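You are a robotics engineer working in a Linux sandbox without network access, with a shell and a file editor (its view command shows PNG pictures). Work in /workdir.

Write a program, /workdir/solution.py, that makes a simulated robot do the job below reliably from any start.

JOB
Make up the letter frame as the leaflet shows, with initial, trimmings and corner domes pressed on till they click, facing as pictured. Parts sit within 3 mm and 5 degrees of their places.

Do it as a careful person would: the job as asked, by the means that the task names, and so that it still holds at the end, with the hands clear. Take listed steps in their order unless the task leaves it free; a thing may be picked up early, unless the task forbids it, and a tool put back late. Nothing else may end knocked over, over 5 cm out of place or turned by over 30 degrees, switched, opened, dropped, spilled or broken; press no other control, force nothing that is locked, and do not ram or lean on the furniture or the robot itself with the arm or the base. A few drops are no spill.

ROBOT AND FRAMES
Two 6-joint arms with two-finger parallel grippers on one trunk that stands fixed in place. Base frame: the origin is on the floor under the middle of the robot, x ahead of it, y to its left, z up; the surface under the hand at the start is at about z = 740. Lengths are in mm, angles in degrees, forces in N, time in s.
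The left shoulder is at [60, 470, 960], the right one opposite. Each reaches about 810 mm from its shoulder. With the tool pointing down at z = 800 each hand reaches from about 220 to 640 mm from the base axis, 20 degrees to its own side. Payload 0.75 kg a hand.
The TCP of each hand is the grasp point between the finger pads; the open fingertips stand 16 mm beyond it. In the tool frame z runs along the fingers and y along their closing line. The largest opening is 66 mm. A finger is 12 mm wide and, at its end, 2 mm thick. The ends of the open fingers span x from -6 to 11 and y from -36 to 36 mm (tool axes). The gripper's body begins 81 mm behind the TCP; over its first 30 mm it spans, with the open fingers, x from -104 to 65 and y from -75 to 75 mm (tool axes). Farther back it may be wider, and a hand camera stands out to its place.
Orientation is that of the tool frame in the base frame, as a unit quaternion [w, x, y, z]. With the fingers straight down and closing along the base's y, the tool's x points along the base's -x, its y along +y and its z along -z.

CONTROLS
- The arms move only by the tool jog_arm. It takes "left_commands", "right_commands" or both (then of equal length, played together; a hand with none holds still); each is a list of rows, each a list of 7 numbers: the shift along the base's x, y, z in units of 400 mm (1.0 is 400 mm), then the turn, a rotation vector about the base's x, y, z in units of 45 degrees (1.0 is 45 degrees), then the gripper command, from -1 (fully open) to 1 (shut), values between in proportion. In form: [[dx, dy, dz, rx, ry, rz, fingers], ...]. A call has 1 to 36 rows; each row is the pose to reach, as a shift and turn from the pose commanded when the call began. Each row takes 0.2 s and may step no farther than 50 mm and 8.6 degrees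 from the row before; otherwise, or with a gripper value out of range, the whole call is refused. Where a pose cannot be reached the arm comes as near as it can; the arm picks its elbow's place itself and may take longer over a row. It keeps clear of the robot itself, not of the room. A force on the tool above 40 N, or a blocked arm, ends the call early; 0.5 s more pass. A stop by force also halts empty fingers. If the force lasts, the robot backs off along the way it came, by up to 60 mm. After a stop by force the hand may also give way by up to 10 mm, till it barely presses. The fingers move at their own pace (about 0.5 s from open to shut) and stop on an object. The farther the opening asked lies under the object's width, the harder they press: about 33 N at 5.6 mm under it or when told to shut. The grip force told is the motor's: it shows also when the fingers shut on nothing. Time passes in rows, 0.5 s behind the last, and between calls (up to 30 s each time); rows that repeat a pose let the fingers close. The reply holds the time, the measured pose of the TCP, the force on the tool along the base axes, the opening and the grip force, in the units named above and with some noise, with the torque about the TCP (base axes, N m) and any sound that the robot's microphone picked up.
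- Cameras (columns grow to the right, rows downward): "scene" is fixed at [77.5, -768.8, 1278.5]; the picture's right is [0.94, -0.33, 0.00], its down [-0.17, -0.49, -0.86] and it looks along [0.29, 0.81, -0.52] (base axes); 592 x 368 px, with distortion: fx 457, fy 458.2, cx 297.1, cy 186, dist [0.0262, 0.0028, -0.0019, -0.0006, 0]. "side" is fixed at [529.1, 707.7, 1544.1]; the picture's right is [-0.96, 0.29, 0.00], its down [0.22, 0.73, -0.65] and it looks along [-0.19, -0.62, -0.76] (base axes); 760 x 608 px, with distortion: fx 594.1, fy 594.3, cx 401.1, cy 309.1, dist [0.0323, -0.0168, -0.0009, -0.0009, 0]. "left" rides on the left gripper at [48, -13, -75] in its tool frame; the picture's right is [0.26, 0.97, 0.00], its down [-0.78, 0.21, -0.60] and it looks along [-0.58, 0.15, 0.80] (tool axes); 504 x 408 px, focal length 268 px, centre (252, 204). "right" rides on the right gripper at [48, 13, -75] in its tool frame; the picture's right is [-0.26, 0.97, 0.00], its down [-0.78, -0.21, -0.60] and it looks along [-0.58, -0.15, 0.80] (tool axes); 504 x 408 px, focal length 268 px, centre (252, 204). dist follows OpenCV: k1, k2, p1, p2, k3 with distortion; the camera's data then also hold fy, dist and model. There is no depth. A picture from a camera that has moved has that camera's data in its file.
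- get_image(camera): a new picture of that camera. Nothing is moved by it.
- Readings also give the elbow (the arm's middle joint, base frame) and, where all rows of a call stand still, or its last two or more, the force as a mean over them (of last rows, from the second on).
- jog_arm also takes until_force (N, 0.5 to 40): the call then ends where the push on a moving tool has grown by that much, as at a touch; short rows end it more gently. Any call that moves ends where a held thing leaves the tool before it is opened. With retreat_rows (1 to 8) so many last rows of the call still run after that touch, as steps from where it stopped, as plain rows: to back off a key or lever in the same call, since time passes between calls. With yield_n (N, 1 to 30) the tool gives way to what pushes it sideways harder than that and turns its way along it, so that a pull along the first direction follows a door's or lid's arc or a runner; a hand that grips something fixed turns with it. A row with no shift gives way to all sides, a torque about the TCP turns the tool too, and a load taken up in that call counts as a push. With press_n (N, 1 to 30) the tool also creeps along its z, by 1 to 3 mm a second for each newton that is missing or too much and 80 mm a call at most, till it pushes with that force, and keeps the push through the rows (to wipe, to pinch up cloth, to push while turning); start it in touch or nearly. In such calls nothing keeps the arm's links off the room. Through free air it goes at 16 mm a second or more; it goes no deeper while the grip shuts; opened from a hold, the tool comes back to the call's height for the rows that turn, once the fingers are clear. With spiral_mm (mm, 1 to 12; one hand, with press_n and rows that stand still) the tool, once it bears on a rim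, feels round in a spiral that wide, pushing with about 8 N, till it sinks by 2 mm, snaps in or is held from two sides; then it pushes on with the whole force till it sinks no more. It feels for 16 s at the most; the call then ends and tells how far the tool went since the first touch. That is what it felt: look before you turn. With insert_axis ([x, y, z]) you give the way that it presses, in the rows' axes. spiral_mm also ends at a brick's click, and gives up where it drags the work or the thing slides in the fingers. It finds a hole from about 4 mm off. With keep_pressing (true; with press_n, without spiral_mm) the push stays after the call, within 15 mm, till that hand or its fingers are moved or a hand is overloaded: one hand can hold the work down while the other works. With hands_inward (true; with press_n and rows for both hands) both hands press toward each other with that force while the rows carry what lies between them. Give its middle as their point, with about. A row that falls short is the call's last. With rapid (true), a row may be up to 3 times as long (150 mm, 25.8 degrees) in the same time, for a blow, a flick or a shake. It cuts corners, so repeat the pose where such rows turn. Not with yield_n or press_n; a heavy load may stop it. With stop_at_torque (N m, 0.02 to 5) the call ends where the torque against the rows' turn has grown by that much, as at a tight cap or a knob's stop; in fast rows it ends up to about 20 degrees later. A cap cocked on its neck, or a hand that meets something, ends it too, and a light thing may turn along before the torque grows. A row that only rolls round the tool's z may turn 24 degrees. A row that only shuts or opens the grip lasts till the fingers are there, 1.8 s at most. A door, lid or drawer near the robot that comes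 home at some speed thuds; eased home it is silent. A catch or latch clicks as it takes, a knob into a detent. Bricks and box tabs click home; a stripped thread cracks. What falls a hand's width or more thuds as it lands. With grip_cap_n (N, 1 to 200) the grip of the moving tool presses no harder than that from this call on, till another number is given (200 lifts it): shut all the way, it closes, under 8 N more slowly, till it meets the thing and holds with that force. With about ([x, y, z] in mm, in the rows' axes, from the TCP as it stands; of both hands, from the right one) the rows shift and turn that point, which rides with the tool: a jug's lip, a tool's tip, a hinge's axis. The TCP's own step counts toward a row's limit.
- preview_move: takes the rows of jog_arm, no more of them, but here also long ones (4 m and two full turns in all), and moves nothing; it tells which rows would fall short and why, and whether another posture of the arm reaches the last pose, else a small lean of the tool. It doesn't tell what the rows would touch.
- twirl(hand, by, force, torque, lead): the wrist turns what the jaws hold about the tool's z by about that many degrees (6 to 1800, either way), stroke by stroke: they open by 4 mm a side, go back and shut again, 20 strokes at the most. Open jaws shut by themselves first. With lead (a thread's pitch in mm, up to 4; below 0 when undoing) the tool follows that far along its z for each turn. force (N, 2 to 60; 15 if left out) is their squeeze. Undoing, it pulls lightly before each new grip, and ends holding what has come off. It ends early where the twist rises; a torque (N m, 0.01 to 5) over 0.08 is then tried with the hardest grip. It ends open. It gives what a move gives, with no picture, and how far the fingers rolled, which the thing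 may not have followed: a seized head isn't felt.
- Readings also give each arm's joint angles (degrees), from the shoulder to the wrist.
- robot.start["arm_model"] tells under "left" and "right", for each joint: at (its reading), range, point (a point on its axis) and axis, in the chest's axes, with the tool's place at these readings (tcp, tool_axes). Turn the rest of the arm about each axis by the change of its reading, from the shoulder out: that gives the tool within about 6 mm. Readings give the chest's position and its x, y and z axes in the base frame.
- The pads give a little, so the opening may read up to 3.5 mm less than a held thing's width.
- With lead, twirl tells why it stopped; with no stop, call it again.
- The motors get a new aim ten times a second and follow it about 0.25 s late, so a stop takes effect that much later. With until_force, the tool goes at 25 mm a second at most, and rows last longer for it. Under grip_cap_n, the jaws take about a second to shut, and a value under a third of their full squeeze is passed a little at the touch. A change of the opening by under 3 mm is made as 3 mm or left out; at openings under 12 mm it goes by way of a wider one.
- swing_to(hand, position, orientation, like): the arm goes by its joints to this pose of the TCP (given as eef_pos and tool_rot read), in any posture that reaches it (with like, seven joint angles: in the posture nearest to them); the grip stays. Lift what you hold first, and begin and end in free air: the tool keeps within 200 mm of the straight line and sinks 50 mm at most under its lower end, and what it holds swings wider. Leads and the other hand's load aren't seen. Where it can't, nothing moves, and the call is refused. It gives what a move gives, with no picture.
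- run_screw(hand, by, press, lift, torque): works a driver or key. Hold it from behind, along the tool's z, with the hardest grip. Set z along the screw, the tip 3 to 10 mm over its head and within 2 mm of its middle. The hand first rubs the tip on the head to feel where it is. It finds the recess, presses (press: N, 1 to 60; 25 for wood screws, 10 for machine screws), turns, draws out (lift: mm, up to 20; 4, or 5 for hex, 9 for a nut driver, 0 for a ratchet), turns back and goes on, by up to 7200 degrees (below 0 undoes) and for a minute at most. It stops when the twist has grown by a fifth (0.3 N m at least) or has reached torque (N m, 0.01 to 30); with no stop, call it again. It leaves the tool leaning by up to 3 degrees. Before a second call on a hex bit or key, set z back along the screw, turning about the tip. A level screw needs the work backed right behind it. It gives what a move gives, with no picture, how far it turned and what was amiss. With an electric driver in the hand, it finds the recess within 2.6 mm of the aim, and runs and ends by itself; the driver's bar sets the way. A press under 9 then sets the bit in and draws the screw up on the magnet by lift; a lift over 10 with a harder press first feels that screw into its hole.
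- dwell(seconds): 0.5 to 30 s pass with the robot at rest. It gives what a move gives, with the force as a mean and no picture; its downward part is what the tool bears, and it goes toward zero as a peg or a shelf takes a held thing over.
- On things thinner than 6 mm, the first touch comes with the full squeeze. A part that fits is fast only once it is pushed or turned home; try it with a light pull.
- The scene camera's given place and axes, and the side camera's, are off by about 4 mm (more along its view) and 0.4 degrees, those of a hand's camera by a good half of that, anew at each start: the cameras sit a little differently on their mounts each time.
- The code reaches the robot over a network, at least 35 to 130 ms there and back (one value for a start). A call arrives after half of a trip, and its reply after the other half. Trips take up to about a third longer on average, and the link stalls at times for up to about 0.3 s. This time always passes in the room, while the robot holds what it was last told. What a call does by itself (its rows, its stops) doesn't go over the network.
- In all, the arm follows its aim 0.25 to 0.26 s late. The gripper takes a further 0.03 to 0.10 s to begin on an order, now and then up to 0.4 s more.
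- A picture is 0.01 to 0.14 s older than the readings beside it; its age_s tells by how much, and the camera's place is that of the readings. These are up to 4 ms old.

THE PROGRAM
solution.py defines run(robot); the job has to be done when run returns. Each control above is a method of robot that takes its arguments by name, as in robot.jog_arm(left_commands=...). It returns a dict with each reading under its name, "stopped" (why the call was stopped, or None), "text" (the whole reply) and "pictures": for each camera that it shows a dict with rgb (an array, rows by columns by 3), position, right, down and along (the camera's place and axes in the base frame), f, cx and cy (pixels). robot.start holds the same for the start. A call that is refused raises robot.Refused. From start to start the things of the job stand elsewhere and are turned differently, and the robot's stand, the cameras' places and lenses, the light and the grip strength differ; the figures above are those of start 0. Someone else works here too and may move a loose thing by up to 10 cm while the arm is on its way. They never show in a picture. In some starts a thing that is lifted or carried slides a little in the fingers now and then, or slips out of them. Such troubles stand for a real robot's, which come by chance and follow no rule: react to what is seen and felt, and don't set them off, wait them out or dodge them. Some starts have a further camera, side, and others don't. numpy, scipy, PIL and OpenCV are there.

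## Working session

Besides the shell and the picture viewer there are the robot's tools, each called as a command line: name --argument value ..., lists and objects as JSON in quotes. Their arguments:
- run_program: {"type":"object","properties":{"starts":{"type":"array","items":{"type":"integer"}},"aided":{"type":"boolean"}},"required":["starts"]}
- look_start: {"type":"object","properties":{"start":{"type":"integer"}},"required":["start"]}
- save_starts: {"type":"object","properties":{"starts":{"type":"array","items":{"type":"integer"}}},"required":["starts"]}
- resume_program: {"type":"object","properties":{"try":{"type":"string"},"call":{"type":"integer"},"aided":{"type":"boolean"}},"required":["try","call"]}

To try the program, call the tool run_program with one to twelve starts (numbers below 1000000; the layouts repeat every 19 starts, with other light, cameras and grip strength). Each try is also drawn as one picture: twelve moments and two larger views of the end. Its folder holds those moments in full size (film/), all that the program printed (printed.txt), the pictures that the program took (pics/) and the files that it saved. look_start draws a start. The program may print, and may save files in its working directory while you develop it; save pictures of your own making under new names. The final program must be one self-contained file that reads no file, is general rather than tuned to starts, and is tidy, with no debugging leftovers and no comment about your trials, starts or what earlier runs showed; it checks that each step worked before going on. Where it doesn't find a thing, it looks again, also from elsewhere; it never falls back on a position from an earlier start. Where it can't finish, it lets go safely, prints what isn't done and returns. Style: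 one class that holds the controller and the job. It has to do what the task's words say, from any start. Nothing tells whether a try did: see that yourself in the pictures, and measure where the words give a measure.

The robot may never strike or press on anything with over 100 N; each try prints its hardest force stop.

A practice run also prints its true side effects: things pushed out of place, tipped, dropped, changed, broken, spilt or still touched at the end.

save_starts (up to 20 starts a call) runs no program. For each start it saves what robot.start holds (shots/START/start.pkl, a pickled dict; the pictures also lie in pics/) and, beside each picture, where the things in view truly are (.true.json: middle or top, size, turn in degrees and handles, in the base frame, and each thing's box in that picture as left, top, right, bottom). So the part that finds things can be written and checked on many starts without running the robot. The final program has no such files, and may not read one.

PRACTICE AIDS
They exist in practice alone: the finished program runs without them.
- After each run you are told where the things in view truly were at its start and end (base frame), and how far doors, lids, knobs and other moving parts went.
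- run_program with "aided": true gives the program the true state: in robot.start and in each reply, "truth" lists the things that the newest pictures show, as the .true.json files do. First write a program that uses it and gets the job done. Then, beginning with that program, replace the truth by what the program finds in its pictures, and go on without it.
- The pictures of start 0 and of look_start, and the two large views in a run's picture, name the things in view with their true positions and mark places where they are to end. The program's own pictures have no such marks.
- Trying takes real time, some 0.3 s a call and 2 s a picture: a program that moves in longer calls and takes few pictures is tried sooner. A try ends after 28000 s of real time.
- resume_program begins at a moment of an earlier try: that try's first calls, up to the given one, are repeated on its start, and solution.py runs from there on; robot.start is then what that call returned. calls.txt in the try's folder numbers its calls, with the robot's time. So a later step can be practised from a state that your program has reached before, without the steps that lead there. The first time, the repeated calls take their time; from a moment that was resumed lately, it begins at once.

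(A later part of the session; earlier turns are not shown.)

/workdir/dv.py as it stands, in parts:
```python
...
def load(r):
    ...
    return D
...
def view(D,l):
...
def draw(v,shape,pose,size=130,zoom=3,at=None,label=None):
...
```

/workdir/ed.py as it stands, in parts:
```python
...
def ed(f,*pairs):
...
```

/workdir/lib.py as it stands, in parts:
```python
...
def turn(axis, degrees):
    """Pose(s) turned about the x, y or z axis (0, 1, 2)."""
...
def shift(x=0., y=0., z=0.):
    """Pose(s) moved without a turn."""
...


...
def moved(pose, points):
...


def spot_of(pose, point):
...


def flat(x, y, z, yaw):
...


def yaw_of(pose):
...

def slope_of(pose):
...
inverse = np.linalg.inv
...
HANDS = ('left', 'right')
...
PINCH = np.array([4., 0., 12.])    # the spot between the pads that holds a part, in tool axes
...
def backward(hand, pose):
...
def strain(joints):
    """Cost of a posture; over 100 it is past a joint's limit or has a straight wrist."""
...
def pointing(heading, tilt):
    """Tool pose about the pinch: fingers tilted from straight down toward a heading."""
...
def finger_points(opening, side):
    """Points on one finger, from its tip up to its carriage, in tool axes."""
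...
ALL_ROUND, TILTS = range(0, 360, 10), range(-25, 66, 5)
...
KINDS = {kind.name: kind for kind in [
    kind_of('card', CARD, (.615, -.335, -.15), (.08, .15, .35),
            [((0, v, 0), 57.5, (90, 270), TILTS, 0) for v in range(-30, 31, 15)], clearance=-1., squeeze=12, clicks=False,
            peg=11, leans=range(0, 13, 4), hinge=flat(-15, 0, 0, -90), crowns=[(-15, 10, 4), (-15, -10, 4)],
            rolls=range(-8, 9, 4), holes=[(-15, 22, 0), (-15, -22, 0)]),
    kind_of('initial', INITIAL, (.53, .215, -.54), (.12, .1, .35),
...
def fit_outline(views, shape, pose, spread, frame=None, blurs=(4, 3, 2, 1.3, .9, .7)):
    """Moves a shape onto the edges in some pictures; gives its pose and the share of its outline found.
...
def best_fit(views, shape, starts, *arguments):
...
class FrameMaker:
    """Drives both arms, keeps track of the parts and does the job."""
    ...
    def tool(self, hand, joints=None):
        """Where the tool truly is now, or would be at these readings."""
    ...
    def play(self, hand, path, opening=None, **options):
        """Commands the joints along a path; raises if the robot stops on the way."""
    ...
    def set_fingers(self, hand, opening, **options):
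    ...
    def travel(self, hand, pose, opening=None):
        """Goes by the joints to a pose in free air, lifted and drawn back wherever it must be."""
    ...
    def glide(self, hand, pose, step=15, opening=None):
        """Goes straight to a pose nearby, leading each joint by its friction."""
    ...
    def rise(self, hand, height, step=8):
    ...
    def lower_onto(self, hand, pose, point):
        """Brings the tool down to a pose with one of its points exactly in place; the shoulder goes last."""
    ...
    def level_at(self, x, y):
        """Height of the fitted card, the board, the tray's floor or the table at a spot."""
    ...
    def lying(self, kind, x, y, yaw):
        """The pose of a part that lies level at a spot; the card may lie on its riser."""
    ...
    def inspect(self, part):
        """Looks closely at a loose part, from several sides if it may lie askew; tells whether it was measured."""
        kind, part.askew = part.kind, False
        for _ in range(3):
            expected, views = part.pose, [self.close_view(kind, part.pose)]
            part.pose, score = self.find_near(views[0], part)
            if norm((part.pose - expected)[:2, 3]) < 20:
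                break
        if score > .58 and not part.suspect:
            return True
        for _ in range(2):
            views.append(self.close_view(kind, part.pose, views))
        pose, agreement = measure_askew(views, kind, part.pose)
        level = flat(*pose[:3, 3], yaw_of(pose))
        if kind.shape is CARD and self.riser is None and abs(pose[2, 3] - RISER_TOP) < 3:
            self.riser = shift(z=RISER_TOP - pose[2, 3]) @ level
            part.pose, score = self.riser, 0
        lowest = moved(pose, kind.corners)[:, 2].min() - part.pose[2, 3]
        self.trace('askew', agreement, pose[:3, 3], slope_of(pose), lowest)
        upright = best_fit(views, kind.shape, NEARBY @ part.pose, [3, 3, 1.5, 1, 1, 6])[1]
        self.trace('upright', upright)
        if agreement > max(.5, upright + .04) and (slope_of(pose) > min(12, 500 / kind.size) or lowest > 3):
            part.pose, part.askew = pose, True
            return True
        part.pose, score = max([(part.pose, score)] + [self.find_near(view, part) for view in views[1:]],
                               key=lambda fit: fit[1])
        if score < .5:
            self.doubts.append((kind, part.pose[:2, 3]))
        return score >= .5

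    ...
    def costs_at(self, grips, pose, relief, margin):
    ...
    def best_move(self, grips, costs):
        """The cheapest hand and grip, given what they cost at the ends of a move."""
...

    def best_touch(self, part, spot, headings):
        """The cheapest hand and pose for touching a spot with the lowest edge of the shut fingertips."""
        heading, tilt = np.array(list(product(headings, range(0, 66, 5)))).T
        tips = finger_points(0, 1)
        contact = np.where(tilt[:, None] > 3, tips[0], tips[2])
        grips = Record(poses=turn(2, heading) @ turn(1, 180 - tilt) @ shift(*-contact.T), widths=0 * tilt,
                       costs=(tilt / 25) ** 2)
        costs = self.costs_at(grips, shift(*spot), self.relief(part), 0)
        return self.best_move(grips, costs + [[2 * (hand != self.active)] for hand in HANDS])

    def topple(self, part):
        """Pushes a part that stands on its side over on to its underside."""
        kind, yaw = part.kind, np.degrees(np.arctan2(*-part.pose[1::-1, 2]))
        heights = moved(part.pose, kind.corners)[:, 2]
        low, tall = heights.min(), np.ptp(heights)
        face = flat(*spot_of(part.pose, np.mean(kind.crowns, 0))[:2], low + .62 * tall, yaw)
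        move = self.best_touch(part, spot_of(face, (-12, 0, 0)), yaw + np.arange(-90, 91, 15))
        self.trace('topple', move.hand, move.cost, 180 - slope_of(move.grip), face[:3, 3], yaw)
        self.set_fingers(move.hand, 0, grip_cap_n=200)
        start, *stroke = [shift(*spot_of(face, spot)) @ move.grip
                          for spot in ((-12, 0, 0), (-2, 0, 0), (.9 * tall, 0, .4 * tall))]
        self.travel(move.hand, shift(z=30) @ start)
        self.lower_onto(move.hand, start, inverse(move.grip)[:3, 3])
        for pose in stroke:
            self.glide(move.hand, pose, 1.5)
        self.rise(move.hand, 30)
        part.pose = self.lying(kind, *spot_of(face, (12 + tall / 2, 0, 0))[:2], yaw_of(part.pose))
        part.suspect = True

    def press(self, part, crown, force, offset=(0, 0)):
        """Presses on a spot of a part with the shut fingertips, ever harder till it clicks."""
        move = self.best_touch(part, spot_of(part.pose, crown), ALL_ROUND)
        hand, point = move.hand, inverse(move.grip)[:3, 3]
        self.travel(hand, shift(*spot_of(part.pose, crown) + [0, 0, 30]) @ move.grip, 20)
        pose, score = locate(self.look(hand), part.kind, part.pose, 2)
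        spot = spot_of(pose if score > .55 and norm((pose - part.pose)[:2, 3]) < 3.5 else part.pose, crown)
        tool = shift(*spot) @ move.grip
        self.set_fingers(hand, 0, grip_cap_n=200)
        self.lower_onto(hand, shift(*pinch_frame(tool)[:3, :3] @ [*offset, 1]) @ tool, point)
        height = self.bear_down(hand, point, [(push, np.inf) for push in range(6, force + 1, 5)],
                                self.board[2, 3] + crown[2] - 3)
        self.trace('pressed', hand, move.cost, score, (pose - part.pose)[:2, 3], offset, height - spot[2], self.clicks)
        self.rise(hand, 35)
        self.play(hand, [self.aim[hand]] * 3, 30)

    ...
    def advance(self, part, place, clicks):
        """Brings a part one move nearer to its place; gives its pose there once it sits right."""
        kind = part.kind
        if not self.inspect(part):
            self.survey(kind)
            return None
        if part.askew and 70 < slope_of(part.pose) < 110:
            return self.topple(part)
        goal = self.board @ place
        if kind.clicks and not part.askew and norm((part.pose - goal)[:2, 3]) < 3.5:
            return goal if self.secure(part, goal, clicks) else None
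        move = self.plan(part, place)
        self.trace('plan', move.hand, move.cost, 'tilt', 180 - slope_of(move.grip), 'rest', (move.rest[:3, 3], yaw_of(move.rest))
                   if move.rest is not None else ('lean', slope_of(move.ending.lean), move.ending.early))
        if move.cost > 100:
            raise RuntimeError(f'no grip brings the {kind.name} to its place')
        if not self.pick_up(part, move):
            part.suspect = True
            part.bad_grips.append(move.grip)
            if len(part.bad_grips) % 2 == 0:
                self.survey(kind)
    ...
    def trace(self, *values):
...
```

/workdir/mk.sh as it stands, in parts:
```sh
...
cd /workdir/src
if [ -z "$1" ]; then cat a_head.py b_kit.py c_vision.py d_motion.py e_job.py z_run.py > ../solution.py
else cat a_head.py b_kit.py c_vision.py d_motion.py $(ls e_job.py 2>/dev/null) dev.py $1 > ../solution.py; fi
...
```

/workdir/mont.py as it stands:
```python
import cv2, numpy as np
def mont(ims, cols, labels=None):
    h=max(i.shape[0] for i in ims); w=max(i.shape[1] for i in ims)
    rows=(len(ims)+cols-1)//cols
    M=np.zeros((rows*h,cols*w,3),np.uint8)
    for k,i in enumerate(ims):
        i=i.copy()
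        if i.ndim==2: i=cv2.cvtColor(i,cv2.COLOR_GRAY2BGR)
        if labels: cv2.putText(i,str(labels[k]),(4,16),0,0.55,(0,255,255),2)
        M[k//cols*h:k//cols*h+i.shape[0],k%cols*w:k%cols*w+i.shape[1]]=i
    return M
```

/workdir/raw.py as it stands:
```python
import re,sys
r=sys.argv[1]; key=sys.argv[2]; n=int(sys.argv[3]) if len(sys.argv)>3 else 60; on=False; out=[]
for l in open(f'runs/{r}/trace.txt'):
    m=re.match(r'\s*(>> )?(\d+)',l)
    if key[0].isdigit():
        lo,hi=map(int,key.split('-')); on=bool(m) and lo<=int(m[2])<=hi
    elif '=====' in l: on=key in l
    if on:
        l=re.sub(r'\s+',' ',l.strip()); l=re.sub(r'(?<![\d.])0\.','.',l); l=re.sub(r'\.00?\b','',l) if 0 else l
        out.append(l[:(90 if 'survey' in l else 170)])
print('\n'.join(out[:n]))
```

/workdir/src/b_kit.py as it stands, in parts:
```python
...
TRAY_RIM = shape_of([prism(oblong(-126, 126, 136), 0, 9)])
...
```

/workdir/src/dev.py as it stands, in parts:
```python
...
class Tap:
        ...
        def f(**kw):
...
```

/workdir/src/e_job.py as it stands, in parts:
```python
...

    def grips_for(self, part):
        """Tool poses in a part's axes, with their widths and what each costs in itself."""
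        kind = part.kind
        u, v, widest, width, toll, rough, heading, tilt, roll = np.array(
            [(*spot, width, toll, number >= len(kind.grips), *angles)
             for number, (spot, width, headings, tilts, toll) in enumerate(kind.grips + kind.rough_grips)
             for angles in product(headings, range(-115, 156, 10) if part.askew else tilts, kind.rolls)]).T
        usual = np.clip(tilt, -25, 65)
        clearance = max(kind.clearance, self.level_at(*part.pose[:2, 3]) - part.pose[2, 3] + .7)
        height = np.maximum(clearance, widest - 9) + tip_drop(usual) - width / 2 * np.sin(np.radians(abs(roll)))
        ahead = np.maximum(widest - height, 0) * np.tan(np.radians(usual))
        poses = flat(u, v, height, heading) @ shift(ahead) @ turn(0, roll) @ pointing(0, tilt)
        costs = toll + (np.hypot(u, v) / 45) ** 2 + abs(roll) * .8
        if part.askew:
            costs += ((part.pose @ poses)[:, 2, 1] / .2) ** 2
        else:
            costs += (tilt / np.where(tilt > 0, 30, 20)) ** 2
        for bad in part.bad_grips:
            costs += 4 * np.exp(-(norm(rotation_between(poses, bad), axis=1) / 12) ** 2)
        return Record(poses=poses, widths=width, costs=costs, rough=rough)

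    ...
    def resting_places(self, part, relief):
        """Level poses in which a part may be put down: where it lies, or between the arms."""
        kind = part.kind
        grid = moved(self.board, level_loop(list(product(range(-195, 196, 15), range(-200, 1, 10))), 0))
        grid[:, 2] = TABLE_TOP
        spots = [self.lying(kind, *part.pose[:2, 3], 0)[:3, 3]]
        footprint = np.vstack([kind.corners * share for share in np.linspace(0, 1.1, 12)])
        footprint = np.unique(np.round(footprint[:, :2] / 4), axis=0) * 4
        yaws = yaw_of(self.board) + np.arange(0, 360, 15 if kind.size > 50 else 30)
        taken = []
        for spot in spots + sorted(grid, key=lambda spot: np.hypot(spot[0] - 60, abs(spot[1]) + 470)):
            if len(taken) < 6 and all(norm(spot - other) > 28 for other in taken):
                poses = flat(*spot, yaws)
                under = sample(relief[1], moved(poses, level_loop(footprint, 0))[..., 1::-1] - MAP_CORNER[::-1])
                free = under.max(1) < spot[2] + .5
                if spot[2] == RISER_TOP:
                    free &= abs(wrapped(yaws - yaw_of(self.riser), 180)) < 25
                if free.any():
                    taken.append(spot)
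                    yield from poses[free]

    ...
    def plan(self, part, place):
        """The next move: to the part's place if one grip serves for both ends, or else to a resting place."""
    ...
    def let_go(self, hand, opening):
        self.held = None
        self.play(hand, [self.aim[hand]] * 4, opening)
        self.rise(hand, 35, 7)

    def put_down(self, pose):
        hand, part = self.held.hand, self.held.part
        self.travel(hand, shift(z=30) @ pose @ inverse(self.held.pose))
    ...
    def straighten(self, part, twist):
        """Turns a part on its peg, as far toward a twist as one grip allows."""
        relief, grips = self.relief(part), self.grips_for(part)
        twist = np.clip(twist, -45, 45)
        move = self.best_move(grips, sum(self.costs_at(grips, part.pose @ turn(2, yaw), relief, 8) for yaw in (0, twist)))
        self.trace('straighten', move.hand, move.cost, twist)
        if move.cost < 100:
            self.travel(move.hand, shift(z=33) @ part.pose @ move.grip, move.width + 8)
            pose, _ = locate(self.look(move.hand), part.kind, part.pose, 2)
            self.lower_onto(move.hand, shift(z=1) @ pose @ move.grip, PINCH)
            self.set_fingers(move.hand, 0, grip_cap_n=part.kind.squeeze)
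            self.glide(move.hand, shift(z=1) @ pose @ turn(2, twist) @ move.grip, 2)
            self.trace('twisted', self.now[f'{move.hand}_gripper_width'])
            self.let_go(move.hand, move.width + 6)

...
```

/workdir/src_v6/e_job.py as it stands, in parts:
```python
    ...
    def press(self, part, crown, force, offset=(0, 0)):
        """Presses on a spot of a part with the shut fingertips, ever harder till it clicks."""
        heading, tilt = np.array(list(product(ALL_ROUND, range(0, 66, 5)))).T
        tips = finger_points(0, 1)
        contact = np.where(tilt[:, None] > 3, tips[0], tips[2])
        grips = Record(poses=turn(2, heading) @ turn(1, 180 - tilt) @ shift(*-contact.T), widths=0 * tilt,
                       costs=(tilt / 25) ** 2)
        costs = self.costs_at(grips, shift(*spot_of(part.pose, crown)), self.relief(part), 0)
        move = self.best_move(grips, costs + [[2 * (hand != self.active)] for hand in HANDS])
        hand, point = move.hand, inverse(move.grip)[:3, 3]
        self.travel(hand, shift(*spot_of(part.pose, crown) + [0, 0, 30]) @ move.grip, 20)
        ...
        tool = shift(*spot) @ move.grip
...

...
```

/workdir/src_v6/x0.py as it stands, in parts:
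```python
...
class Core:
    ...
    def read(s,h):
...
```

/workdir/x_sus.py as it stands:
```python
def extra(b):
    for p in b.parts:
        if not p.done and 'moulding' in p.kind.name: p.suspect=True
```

resume_program --try "029_start89" --call 1334 --aided true

```text
start 89: the program ran to its end; ended at 2953 s after 221 calls; force stops 0; side effects: none; picture: runs/030_start89/film.png
truly, at the start (base frame, mm): long moulding middle [347.0, 152.0, 746.0], turned -5.0 degrees; short moulding middle [392.0, 212.0, 746.0], turned 5.0 degrees; long moulding middle [398.0, 261.0, 746.0], turned -1.0 degrees; short moulding middle [333.0, 323.0, 746.0], turned -173.0 degrees; mount card middle [291.0, -28.0, 752.0], turned -8.0 degrees; dotted initial middle [297.0, -131.0, 746.0], turned 93.0 degrees; corner dome middle [302.0, -240.0, 751.0], turned -84.0 degrees; corner dome middle [319.0, -413.0, 751.0], turned -84.0 degrees; corner dome middle [368.0, -292.0, 751.0], turned -84.0 degrees; corner dome middle [433.0, -344.0, 751.0], turned -84.0 degrees; large rose middle [427.0, -286.0, 755.0], turned -84.0 degrees; large rose middle [313.0, -356.0, 755.0], turned -14.0 degrees; small rose middle [362.0, -234.0, 753.0], turned -54.0 degrees; small rose middle [498.0, -396.0, 753.0], turned 56.0 degrees; medium rose middle [379.0, -407.0, 754.0], turned -74.0 degrees; leaf sprig middle [489.0, -228.0, 753.0], turned -34.0 degrees
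truly, at the end (base frame, mm): long moulding middle [516.0, -30.0, 754.0], turned -90.0 degrees; short moulding middle [437.0, 75.0, 754.0], turned 0.0 degrees; long moulding middle [358.0, -29.0, 754.0], turned -90.0 degrees; short moulding middle [195.0, 80.0, 751.0], turned -109.0 degrees; mount card middle [456.0, -29.0, 750.0], turned -90.0 degrees; dotted initial middle [455.0, -30.0, 758.0], turned -90.0 degrees; corner dome middle [303.0, -240.0, 751.0], turned -84.0 degrees; corner dome middle [319.0, -413.0, 751.0], turned -84.0 degrees; corner dome middle [368.0, -292.0, 751.0], turned -84.0 degrees; corner dome middle [433.0, -344.0, 751.0], turned -84.0 degrees; large rose middle [480.0, -97.0, 759.0], turned -89.0 degrees; large rose middle [395.0, 38.0, 759.0], turned -89.0 degrees; small rose middle [445.0, -79.0, 757.0], turned -91.0 degrees; small rose middle [434.0, 23.0, 757.0], turned -91.0 degrees; medium rose middle [418.0, -103.0, 758.0], turned -90.0 degrees; leaf sprig middle [387.0, -98.0, 757.0], turned -90.0 degrees
FAILED short moulding the short moulding would not go on
calls 221 pictures 40 cpu 97
```

```bash
cd /workdir; python3 raw.py 030_start89 0-300 90 | grep -v push | cut -c1-200
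```

```text
8 ===== short moulding [104.0 .0] cpu 1
11 inspect short moulding .33 .30 [289.3 43.2 740.0] 69.41 [-38.6 33.4]
15 inspect short moulding .48 .16 [289.1 42.2 740.0] 74.10 [-.2 -1.0]
22 askew .50 [281.5 48.5 749.8] 90.30 -1.62
22 upright .17
22 truth (([516.0 -30.0 754.0] -90.00 0) ([437.0 75.0 754.0] .00 0) ([358.0 -29.0 754.0] -90.00 0))
22 topple right .04 5.00 [292.7 44.2 752.4] 159.26
38 inspect short moulding .47 .14 [266.6 33.3 740.0] 74.88 [-4.3 -19.2]
45 askew .54 [263.6 55.4 749.6] 90.13 -1.66
45 upright .14
45 truth (([516.0 -30.0 754.0] -90.00 0) ([437.0 75.0 754.0] .00 0) ([358.0 -29.0 754.0] -90.00 0))
45 topple right .04 5.00 [274.9 51.3 752.2] 159.71
61 inspect short moulding .47 .13 [243.7 41.4 740.0] 65.27 [-9.4 -17.9]
64 inspect short moulding .46 .41 [246.5 66.6 740.0] 69.06 [2.8 25.2]
67 inspect short moulding .45 .26 [260.5 77.1 740.0] 69.20 [14.0 10.4]
75 askew .63 [244.2 63.0 749.5] 89.84 -1.69
75 upright .27
75 truth (([516.0 -30.0 754.0] -90.00 0) ([437.0 75.0 754.0] .00 0) ([358.0 -29.0 754.0] -90.00 0))
75 topple right .04 .00 [255.4 58.7 752.2] 159.05
91 inspect short moulding .48 .44 [226.7 64.4 740.0] 68.81 [-7.0 -2.7]
99 askew .65 [227.1 67.9 749.4] 90.19 -1.89
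99 upright .25
99 truth (([516.0 -30.0 754.0] -90.00 0) ([437.0 75.0 754.0] .00 0) ([358.0 -29.0 754.0] -90.00 0))
99 topple right .03 .00 [238.3 63.6 752.1] 158.84
120 inspect short moulding .44 .32 [215.2 52.2 740.0] 68.97 [-1.4 -19.8]
128 askew .76 [212.2 73.8 748.8] 90.21 -2.40
128 upright .37
128 truth (([516.0 -30.0 754.0] -90.00 0) ([437.0 75.0 754.0] .00 0) ([358.0 -29.0 754.0] -90.00 0))
128 topple right .04 .00 [223.4 69.5 751.5] 158.92
143 inspect short moulding .33 .17 [196.6 59.3 740.0] 74.65 [-5.1 -18.5]
150 askew .47 [198.5 80.1 751.8] 91.24 -2.32
150 upright .18
150 inspect short moulding .38 .48 [200.5 92.2 740.0] 69.40 [3.9 33.0]
150 inspect short moulding .37 .32 [198.2 86.1 740.0] 71.10 [1.6 26.9]
150 truth (([516.0 -30.0 754.0] -90.00 0) ([437.0 75.0 754.0] .00 0) ([358.0 -29.0 754.0] -90.00 0))
177 survey True ((short m [212.0 106.0 76.0]) (corner [442.0 -338.0 .0]) (corner [308.0 -2
180 inspect short moulding .32 .39 [189.7 60.7 740.0] 69.03 [-22.3 -45.3]
183 inspect short moulding .32 .40 [199.3 84.4 740.0] 68.86 [9.6 23.7]
186 inspect short moulding .32 .31 [220.7 141.2 740.0] 68.90 [21.4 56.7]
194 askew .61 [201.9 95.5 749.0] 89.82 -2.27
194 upright .30
194 truth (([516.0 -30.0 754.0] -90.00 0) ([437.0 75.0 754.0] .00 0) ([358.0 -29.0 754.0] -90.00 0))
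194 topple right .48 .00 [213.1 91.2 751.7] 158.88
203 FAILED the short moulding would not go on
```

View /workdir/runs/030_start89/film.png

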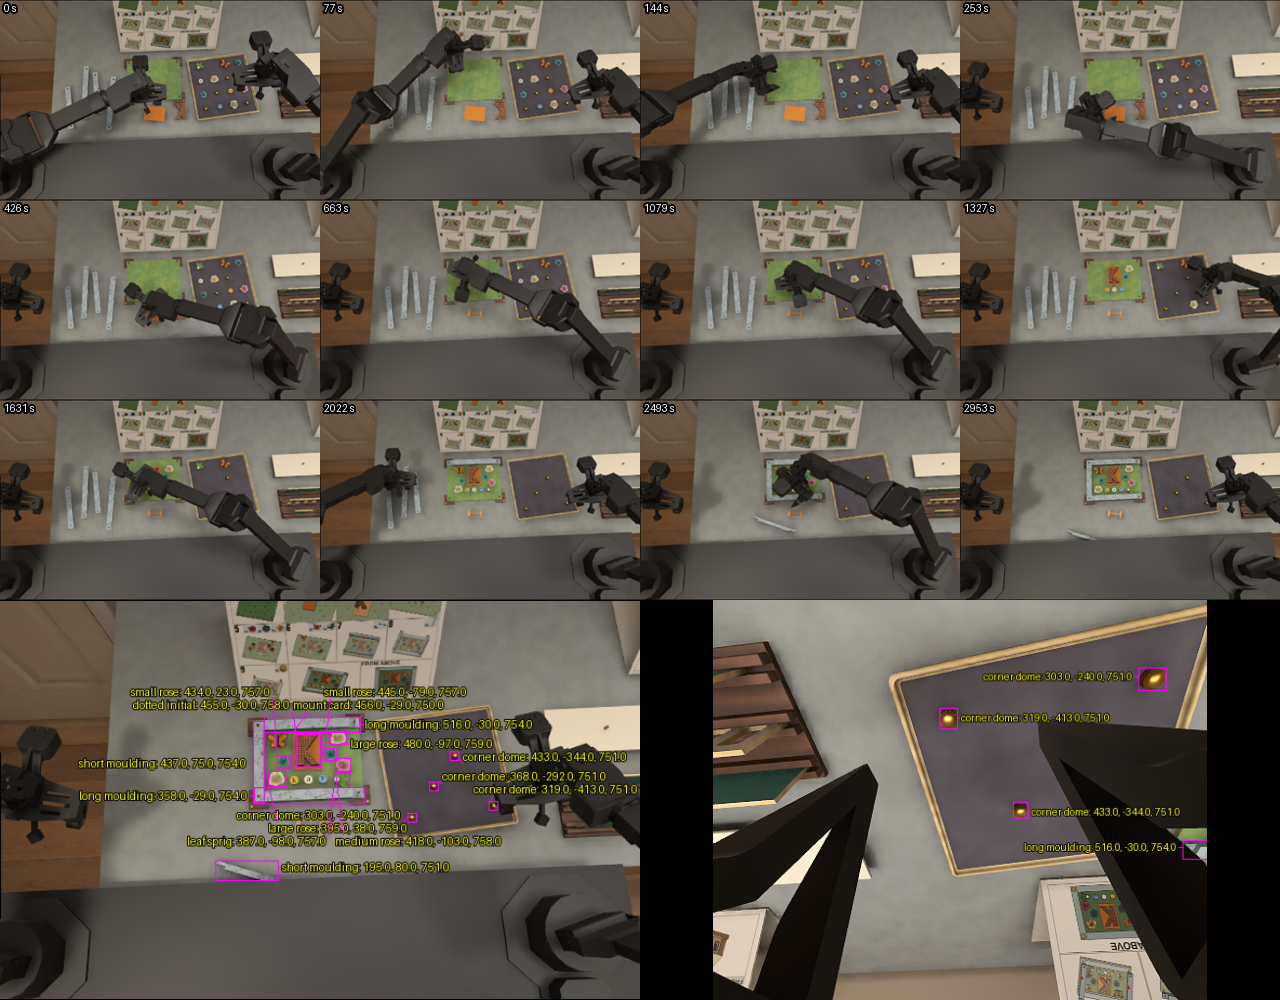

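```bash
cd /workdir; cat ed.py; python3 - <<'E'
import re
from ed import ed
s=open('src/e_job.py').read()
a=s.index("    def best_touch("); b=s.index("    def press(")
s=s[:a]+'''    def topple(self, part):
        """Takes a part that stands on an edge by its faces, and leans it over till it falls on its underside."""
        kind, relief = part.kind, self.relief(part)
        foot = flat(*part.pose[:2, 3], self.level_at(*part.pose[:2, 3]), np.degrees(np.arctan2(*-part.pose[1::-1, 2])))
        spots = moved(inverse(foot) @ part.pose, np.array([*kind.crowns, np.mean(kind.crowns, 0)]) * [1, 1, .5])
        u, v, height, heading, tilt = np.array([(*spot, *angles) for spot, *angles in product(spots, (90, 270), TILTS)]).T
        grips = Record(poses=flat(u, v, np.maximum(height, 16), heading) @ pointing(0, tilt),
                       widths=np.full(len(u), kind.crowns[0][2]), costs=(tilt / 30) ** 2 + (v / 45) ** 2)
        poses = [shift(z=min(lean, 2)) @ foot @ turn(1, lean) for lean in (0, 4, 23, 42)]
        move = self.best_move(grips, sum(self.costs_at(grips, pose, relief, 12) for pose in poses[::3]))
        self.trace('topple', move.hand, move.cost, 180 - slope_of(move.grip), foot[:3, 3], yaw_of(foot))
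        if move.cost > 200:
            raise RuntimeError(f'the {kind.name} lies on its side out of reach')
        self.travel(move.hand, shift(z=33) @ foot @ move.grip, move.width + 18)
        self.lower_onto(move.hand, foot @ move.grip, PINCH)
        self.set_fingers(move.hand, 0, grip_cap_n=kind.squeeze)
        self.trace('shut', self.now[f'{move.hand}_gripper_width'])
        for pose in poses[1:]:
            self.glide(move.hand, pose @ move.grip, 4)
        self.set_fingers(move.hand, move.width + 8)
        self.glide(move.hand, poses[-1] @ move.grip @ shift(z=-35), 3)
        part.pose = self.lying(kind, *spot_of(foot, (part.pose[2, 3] - foot[2, 3], 0, 0))[:2], yaw_of(part.pose))
        part.suspect = True

'''+s[b:]
open('src/e_job.py','w').write(s)
ed('e_job.py','''        move = self.best_touch(part, spot_of(part.pose, crown), ALL_ROUND)
''','''        heading, tilt = np.array(list(product(ALL_ROUND, range(0, 66, 5)))).T
        tips = finger_points(0, 1)
        contact = np.where(tilt[:, None] > 3, tips[0], tips[2])
        grips = Record(poses=turn(2, heading) @ turn(1, 180 - tilt) @ shift(*-contact.T), widths=0 * tilt,
                       costs=(tilt / 25) ** 2)
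        costs = self.costs_at(grips, shift(*spot_of(part.pose, crown)), self.relief(part), 0)
        move = self.best_move(grips, costs + [[2 * (hand != self.active)] for hand in HANDS])
''','''        if part.askew and 70 < slope_of(part.pose) < 110:
            return self.topple(part)
''','','''        self.trace('plan',''','''        if move.cost > 100 and 65 < slope_of(part.pose) < 115:
            return self.topple(part)
        self.trace('plan',''',
'''        if agreement > max(.5, upright + .04) and (slope_of(pose) > min(12, 500 / kind.size) or lowest > 3):
''','''        clearer = agreement > np.median([upright + .04, .5, upright + .25])
        if clearer and (slope_of(pose) > min(12, 500 / kind.size) or lowest > 3):
''')
E
python3 resume.py 029_start89 1337 15 16 x_sus.py; python3 -c "
import lib"
```

```text
import sys
def ed(f,*pairs):
    s=open('/workdir/src/'+f).read()
    for a,b in zip(pairs[::2],pairs[1::2]):
        assert s.count(a)==1,(f,s.count(a),a)
        s=s.replace(a,b)
    open('/workdir/src/'+f,'w').write(s)
[(14, 'short moulding'), (16, 'corner dome'), (17, 'corner dome'), (18, 'corner dome'), (19, 'corner dome')]
```

```bash
cd /workdir; python3 - <<'E'
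from ed import ed
ed('e_job.py','np.median([upright + .04, .5, upright + .25])','np.clip(.5, upright + .04, upright + .25)')
E
python3 resume.py 029_start89 1337 15 16 x_sus.py
```

```text
[(14, 'short moulding'), (16, 'corner dome'), (17, 'corner dome'), (18, 'corner dome'), (19, 'corner dome')]
```

resume_program --try "029_start89" --call 1334 --aided true

```text
start 89: the program ran to its end; ended at 3523 s after 660 calls; force stops 0; side effects: none; picture: runs/031_start89/film.png
truly, at the start (base frame, mm): long moulding middle [347.0, 152.0, 746.0], turned -5.0 degrees; short moulding middle [392.0, 212.0, 746.0], turned 5.0 degrees; long moulding middle [398.0, 261.0, 746.0], turned -1.0 degrees; short moulding middle [333.0, 323.0, 746.0], turned -173.0 degrees; mount card middle [291.0, -28.0, 752.0], turned -8.0 degrees; dotted initial middle [297.0, -131.0, 746.0], turned 93.0 degrees; corner dome middle [302.0, -240.0, 751.0], turned -84.0 degrees; corner dome middle [319.0, -413.0, 751.0], turned -84.0 degrees; corner dome middle [368.0, -292.0, 751.0], turned -84.0 degrees; corner dome middle [433.0, -344.0, 751.0], turned -84.0 degrees; large rose middle [427.0, -286.0, 755.0], turned -84.0 degrees; large rose middle [313.0, -356.0, 755.0], turned -14.0 degrees; small rose middle [362.0, -234.0, 753.0], turned -54.0 degrees; small rose middle [498.0, -396.0, 753.0], turned 56.0 degrees; medium rose middle [379.0, -407.0, 754.0], turned -74.0 degrees; leaf sprig middle [489.0, -228.0, 753.0], turned -34.0 degrees
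truly, at the end (base frame, mm): 
the left arm was stopped: stopped in row 23 (left hand): the held thing left the tool; the commanded pose is now the measured one
FAILED short moulding the short moulding would not go on
calls 660 pictures 67 cpu 107
```

```bash
cd /workdir; python3 raw.py 031_start89 0-700 150 | grep -v "push\|^[0-9]* at " | cut -c1-200
```

```text
8 ===== short moulding [104.0 .0] cpu 0
11 inspect short moulding .33 .28 [292.2 51.9 740.0] 69.33 [-35.8 42.2]
14 inspect short moulding .44 .23 [283.1 53.7 740.0] 69.52 [-9.1 1.8]
22 askew .52 [280.7 48.6 749.9] 96.93 -2.72
22 upright .25
22 truth (([516.0 -30.0 754.0] -90.00 0) ([437.0 75.0 754.0] .00 0) ([358.0 -29.0 754.0] -90.00 0))
22 topple left 15.03 40.00 [280.7 48.6 740.0] 159.49
31 shut 10.80
>> 33 stopped in row 23 (left hand): the held thing left the tool; the commanded pose is now the measured one
33 STOP the left arm was stopped: stopped in row 23 (left hand): the held thing left the tool; the commanded pose is now the measured one
40 inspect short moulding .74 .74 [289.5 50.5 740.0] 120.44 [8.9 1.8]
48 askew .52 [303.4 31.7 749.5] 17.10 1.03
48 upright .33
48 truth (([518.0 -30.0 754.0] -90.00 0) ([439.0 75.0 754.0] .00 0) ([360.0 -29.0 754.0] -90.00 0))
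48 plan right 2.00 tilt 5.00 rest ([270.9 32.1 740.0] 61.00)
53 above right .59 [2.1 -3.5]
69 shut 20.80 .57 [-.5 -.0 1.0] -.06
73 hover .53 [.1 -.1] -.01 -.05 20.80
80 down .42
85 inspect short moulding .82 .54 [275.1 38.8 740.0] 60.89 [4.2 6.7]
93 askew .49 [273.5 37.4 738.6] 1.38 -1.91
93 upright .49
93 inspect short moulding .73 .53 [272.2 39.8 740.0] 61.37 [-3.0 1.0]
93 inspect short moulding .79 .53 [275.1 38.1 740.0] 60.90 [-.0 -.6]
93 truth ()
93 plan right .22 tilt 5.00 rest (lean .00 False)
96 above right .42 [-4.5 -6.3] .02
107 rise -.85
116 shut 20.80 .57 [1.0 -.1 1.1] .05
120 hover .48 [-.1 .0] -.06 -.02 20.80
129 set .00 .00 20.08 0
132 hover .53 [-.1 -.0] -.39 -.05 20.80
143 swayed 2 18.29
145 swayed -2 18.10
147 swayed 3.50 17.52
150 swayed -3.50 16.92
152 swayed 2 16.82
154 swayed -2 16.59
156 swayed 3.50 16.14
158 swayed -3.50 15.57
159 set .00 .00 17.07 0
162 hover .51 [-.4 2.9] .00 -.42 20.80
172 swayed 2 18.42
174 swayed -2 18.23
177 swayed 3.50 17.53
180 swayed -3.50 16.79
182 swayed 2 16.61
184 swayed -2 16.09
187 swayed 3.50 14.52
190 swayed -3.50 13.74
191 set .00 .00 15.24 0
194 hover .48 [-.8 7.6] .61 -.03 20.80
197 hover .42 [-.9 7.2] .49 .04 20.80
206 down 4.20
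211 inspect short moulding .81 .56 [243.0 8.9 740.0] 60.69 [1.5 7.3]
219 askew .51 [241.7 7.6 738.3] 1.82 -2.15
219 upright .51
219 inspect short moulding .74 .56 [241.2 9.6 740.0] 60.79 [-1.8 .7]
219 inspect short moulding .72 .54 [239.0 11.4 740.0] 60.67 [-4.0 2.5]
219 truth ()
219 plan right 1.61 tilt 10.00 rest (lean .00 False)
223 above right .45 [-1.6 -5.7] -.22
231 rise -.68
241 shut 20.80 .57 [-.1 -.2 .2] .32
245 hover .53 [.5 -3.3] -4.00 -.05 20.80
258 set .00 .00 19.95 0
261 hover .57 [.4 -2.9] -4.21 -.07 20.80
275 swayed 2 18.50
277 swayed -2 18.16
280 swayed 3.50 17.40
283 swayed -3.50 16.52
285 swayed 2 16.34
287 swayed -2 16.09
290 swayed 3.50 15.49
292 swayed -3.50 15.32
293 set .00 .00 16.82 0
296 hover .58 [.5 .5] -4.54 .09 20.80
310 swayed 2 18.31
312 swayed -2 17.98
314 swayed 3.50 17.63
316 swayed -3.50 17.06
318 swayed 2 16.85
320 swayed -2 16.61
322 swayed 3.50 16.47
324 swayed -3.50 15.89
325 set .00 .00 17.39 0
328 hover .48 [.8 3.3] -3.01 -.75 20.80
340 swayed 2 17.67
342 swayed -2 17.51
344 swayed 3.50 16.92
347 swayed -3.50 14.87
350 swayed 2 13.61
353 swayed -2 12.50
356 swayed 3.50 10.31
359 swayed -3.50 4.94
360 set .00 .00 6.44 0
362 hover .25 [.9 -2.4] -9.34 .28 18.30
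366 hover .24 [1.0 -2.2] -9.29 .39 18.30
369 hover .22 [1.4 -2.9] -9.45 .37 18.30
376 down 1.90
381 inspect short moulding .77 .59 [243.6 -61.4 740.0] 125.91 [1.1 -3.0]
388 askew .50 [244.3 -62.8 738.2] 1.91 -2.31
388 upright .51
388 inspect short moulding .76 .57 [241.6 -63.7 740.0] 126.25 [-2.1 -2.2]
388 inspect short moulding .76 .55 [245.0 -63.0 740.0] 125.79 [1.4 -1.6]
388 truth (([517.0 -30.0 754.0] -90.00 0) ([438.0 74.0 754.0] .00 0) ([360.0 -30.0 754.0] -90.00 0))
388 plan right .22 tilt 5.00 rest (lean .00 False)
392 above right .41 [-3.1 4.1] -.29
399 rise -.51
408 shut 20.80 .58 [-.0 .3 1.0] .07
412 hover .56 [-.1 .1] .06 -.12 20.80
423 set .00 .00 19.77 0
426 hover .61 [-.2 .7] .87 -.31 20.80
440 swayed 2 17.99
442 swayed -2 17.50
444 swayed 3.50 17.18
446 swayed -3.50 17.07
448 swayed 2 16.74
450 swayed -2 16.63
453 swayed 3.50 15.91
455 swayed -3.50 15.53
456 set .00 .00 17.03 0
459 hover .58 [-.6 3.8] 1.72 -.31 20.80
472 swayed 2 18.34
474 swayed -2 18.24
```

View /workdir/runs/031_start89/film.png

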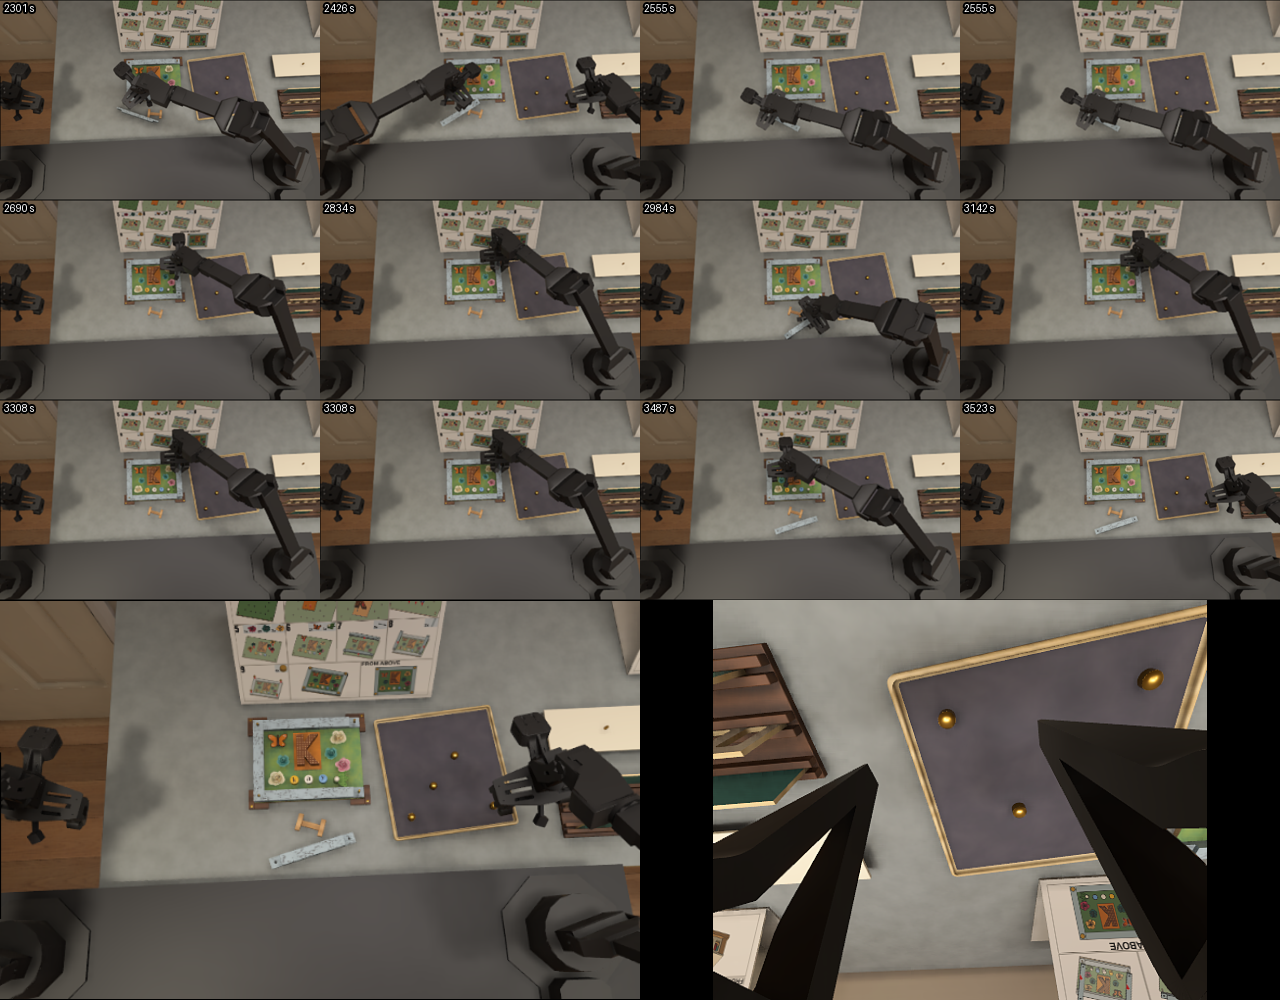

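```bash
cd /workdir; cat > t96.py <<'E'
from dv import *
D=load('031_start89'); K=KINDS['short moulding']; L=[l for l in D['log'] if 12<=l['n']<=22]; V=[view(D,l) for l in L]
p=flat(283.1,53.7,740,69.5); mid=shift(z=6); ims=[]
for roll in (90,-90):
    drop=-moved(turn(0,roll)@inverse(mid),K.corners)[:,2].min()
    S=[p@shift(x,y,drop)@turn(0,roll)@inverse(mid) for x in range(-20,21,5) for y in (-6,-3,0,3,6)]
    R=sorted((fit_outline(V,K.shape,s,[5,5,2,3,2,3],s@mid,(4,3,2)) for s in S),key=lambda f:-f[1])
    q,s=best_fit(V,K.shape,[r[0] for r in R[:4]],[5,5,5,3,3,3]); print(roll,R[0][1],s,spot_of(q,(0,0,6)),slope_of(q),q[:3,2])
    if roll==90: ims+=[draw(v,K.shape,q,300,1.4,None,f'{roll} {s:.2f}') for v in V]
L=[l for l in D['log'] if 82<=l['n']<=93]; V=[view(D,l) for l in L]; p=flat(273.5,37.4,740,61)
for roll in (0,180):
    S=[p@shift(x,0,6)@turn(0,roll)@inverse(mid) for x in range(-20,21,5)]
    q,s=best_fit(V,K.shape,S,[5,5,5,3,3,3]); print(roll,s,spot_of(q,(0,0,6)),slope_of(q))
ims+=[draw(v,K.shape,q,300,1.4,None,f'{roll} {s:.2f}') for v in V]
cv2.imwrite('v.png',mont(ims,3))
foot=flat(280.7,48.6,740,159.49)
for h in HANDS:
  for hd in (90,270):
    for t in (0,20,40):
        print(h,hd,t,[(backward(h,foot@turn(1,a)@flat(-6,0,16,hd)@pointing(0,t))[3:].round().tolist(),round(float(strain(backward(h,foot@turn(1,a)@flat(-6,0,16,hd)@pointing(0,t)))))) for a in (0,23,42)])
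E
python3 t96.py
```

```text
90 0.6933097599863084 0.5263533118255165 [286.23  46.56 749.19] 97.00233131765962 [ 0.93 -0.35 -0.12]
-90 0.4517152439213529 0.32118890187230537 [287.94  46.15 746.51] 90.73895250049885 [-0.94  0.35 -0.01]
0 0.4894073039801406 [273.38  37.46 744.59] 0.9513489124147756
180 0.41917911756504905 [274.39  38.58 745.16] 174.8472453174639
left 90 0 [([-0.0, 53.0, 48.0], 0), ([35.0, 32.0, 12.0], 0), ([82.0, 35.0, -39.0], 0)]
left 90 20 [([-28.0, 37.0, 77.0], 0), ([-6.0, 4.0, 58.0], 149), ([144.0, 25.0, -92.0], 2)]
left 90 40 [([-70.0, 38.0, 121.0], 0), ([-122.0, 27.0, -178.0], 145), ([-163.0, 41.0, -131.0], 120)]
left 270 0 [([0.0, 53.0, -131.0], 0), ([35.0, 31.0, -168.0], 12), ([83.0, 34.0, 140.0], 0)]
left 270 20 [([14.0, 75.0, -142.0], 0), ([36.0, 59.0, -170.0], 114), ([58.0, 57.0, 160.0], 1)]
left 270 40 [([24.0, 101.0, -144.0], 2), ([37.0, 86.0, -168.0], 13), ([49.0, 83.0, 170.0], 112)]
right 90 0 [([-0.0, 68.0, 177.0], 140), ([-24.0, 71.0, -165.0], 5), ([-41.0, 81.0, -155.0], 2)]
right 90 20 [([-1.0, 110.0, 177.0], 447), ([-21.0, 110.0, -174.0], 447), ([-37.0, 113.0, -168.0], 352)]
right 90 40 [([-2.0, 127.0, 177.0], 606), ([-19.0, 127.0, -174.0], 606), ([-33.0, 129.0, -167.0], 516)]
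right 270 0 [([0.0, 70.0, -3.0], 0), ([-24.0, 73.0, 14.0], 0), ([-41.0, 82.0, 23.0], 4)]
right 270 20 [([2.0, 34.0, -5.0], 0), ([-38.0, 40.0, 29.0], 0), ([-59.0, 54.0, 43.0], 0)]
right 270 40 [([91.0, 3.0, -95.0], 156), ([-96.0, 21.0, 86.0], 1), ([-97.0, 40.0, 80.0], 0)]
```

View /workdir/v.png

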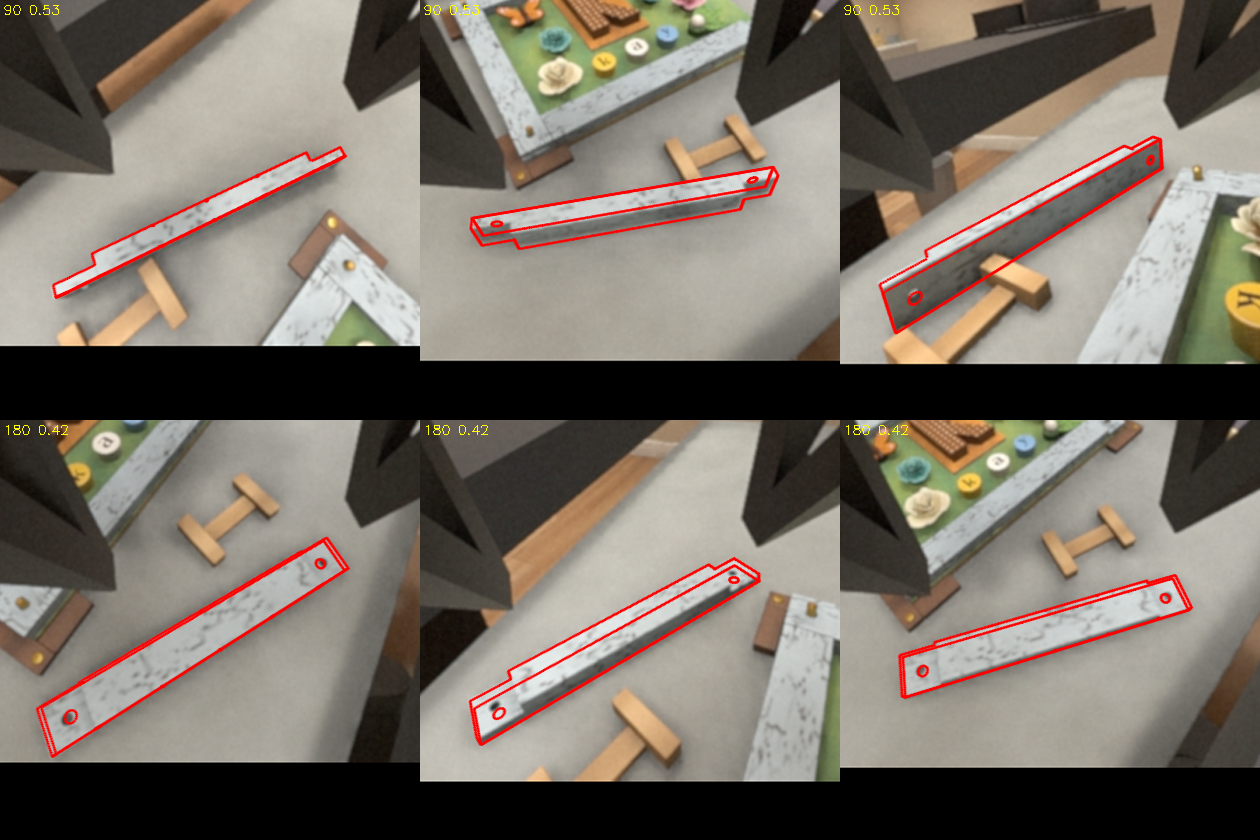

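```bash
cd /workdir; python3 - <<'E'
from ed import ed
s=open('src/e_job.py').read()
a=s.index("    def topple("); b=s.index("    def press(")
open('src/e_job.py','w').write(s[:a]+s[b:])
ed('e_job.py','''        if move.cost > 100 and 65 < slope_of(part.pose) < 115:
            return self.topple(part)
''','',
'''    def grips_for(self, part):
        """Tool poses in a part's axes, with their widths and what each costs in itself."""
        kind = part.kind
''','''    def grips_for(self, part):
        """Tool poses in a part's axes, with their widths and what each costs in itself."""
        kind, foot = part.kind, footing(part)
        if foot is not None:
            return face_grips(kind, foot)
''',
'''        """Level poses in which a part may be put down: where it lies, or between the arms."""
        kind = part.kind
''','''        """Poses in which a part may be put down: where it lies, or between the arms.

        They are level; but a part that was found on an edge leans so that it falls on its underside.
        """
        kind, foot = part.kind, footing(part)
        leaning = np.eye(4) if foot is None else foot @ turn(1, -48) @ inverse(foot)
''','yield from poses[free]','yield from poses[free] @ leaning',
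'''        self.play(hand, [self.aim[hand]] * 4, opening)
        self.rise(hand, 35, 7)
''','''        self.play(hand, [self.aim[hand]] * 4, opening)
        if abs(self.tool(hand)[2, 1]) > .3:    # one finger lies under the part
            self.glide(hand, self.tool(hand) @ shift(z=-25), 3)
        self.rise(hand, 35, 7)
''',
'''        move = self.best_move(grips, sum(self.costs_at(grips, part.pose @ turn(2, yaw), relief, 8) for yaw in (0, twist)))
''','''        ends = part.pose @ turn(2, [0, twist])
        swings = np.array([np.ptp(backward(hand, ends[:, None] @ grips.poses), axis=0).max(1) for hand in HANDS])
        move = self.best_move(grips, sum(self.costs_at(grips, end, relief, 8) for end in ends) + 100 * (swings > 90))
''')
s=open('src/b_kit.py').read()
s+='''

def footing(part):
    """For a large part that stands on an edge, axes on that edge with x the way it has to fall; else None."""
    if part.kind.size < 60 or not 60 < slope_of(part.pose) < 120:
        return None
    down = turn(2, np.degrees(np.arctan2(*-part.pose[2, 1::-1])))
    return down @ shift((part.kind.corners @ down[:3, 0]).max()) @ turn(1, 90) @ turn(0, 180)


def face_grips(kind, foot):
    """Grips on the top and the underside of a part that stands on an edge."""
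    spots = moved(inverse(foot), np.array([*kind.crowns, np.mean(kind.crowns, 0)]) * [1, 1, .5])
    x, y, z, heading, tilt = np.array([(*spot, *angles) for spot, *angles in product(spots, (90, 270), TILTS)]).T
    return Record(poses=foot @ flat(x, y, np.maximum(z, 16), heading) @ pointing(0, tilt), rough=1,
                  widths=np.full(len(x), kind.crowns[0][2]), costs=(tilt / 30) ** 2 + (y / 45) ** 2)
'''
open('src/b_kit.py','w').write(s)
E
python3 resume.py 029_start89 1337 15 16 x_sus.py
cat > t97.py <<'E'
from dv import *
D=load('031_start89'); l=[l for l in D['log'] if l['n']==22][0]
b=FrameMaker.__new__(FrameMaker); b.board=D['board']; b.errors=D['errors']; b.tray=l['tray']; b.riser=l['riser']; b.active='right'
b.right_limit=moved(b.tray,TRAY_RIM.solids[0])[:,1].min()-10
b.parts=[Record(kind=KINDS[n],pose=p,done=d,regrips=0,suspect=False,askew=False,bad_grips=[]) for n,p,d in l['parts']]
p=b.parts[14]; p.askew=True
for kind,roll in (('short moulding',turn(0,90)),('short moulding',turn(0,-90)),('initial',turn(0,90)),('initial',turn(1,-90))):
    p.kind=KINDS[kind]; p.pose=flat(285,46,740,69.5)@roll; p.pose[2,3]-=moved(p.pose,p.kind.corners)[:,2].min()-740
    t=time.time(); m=b.plan(p,flat(104,0,0,90)); T=p.pose@m.grip; R=m.rest@m.grip
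    print(kind,m.hand,m.cost,spot_of(T,PINCH),180-slope_of(T),T[2,1],'|',m.rest[:3,3],slope_of(m.rest),moved(m.rest,p.kind.corners)[:,2].min(),spot_of(R,PINCH),180-slope_of(R),R[2,1],time.time()-t)
E
python3 t97.py
```

```text
[(14, 'short moulding'), (16, 'corner dome'), (17, 'corner dome'), (18, 'corner dome'), (19, 'corner dome')]
short moulding left 8.961527590226414e-34 [290.62  43.9  756.  ] 0.0 1.224646799147353e-16 | [236.78  61.49 748.17] 48.0 740.0 [235.67  61.47 755.91] 41.99999999999997 0.6691306063588582 0.40090322494506836
short moulding left 8.961527590226417e-34 [279.38  48.1  756.  ] 0.0 1.2246467991473532e-16 | [236.78  61.49 748.17] 48.0 740.0 [235.67  61.47 755.91] 41.99999999999997 0.6691306063588582 0.37080836296081543
initial left 0.11111111111111106 [285.37  29.85 774.  ] 0.0 1.224646799147353e-16 | [274.19  42.9  765.27] 48.0 740.0 [265.77  56.09 769.28] 41.99999999999997 0.6691306063588582 0.2521533966064453
initial left 3.5261018890138768e-34 [282.9   40.38 756.  ] 0.0 -1.2246467991473527e-16 | [234.39  27.62 757.17] 48.0 740.0 [226.5   22.88 755.91] 41.99999999999997 -0.6691306063588582 0.2558748722076416
```

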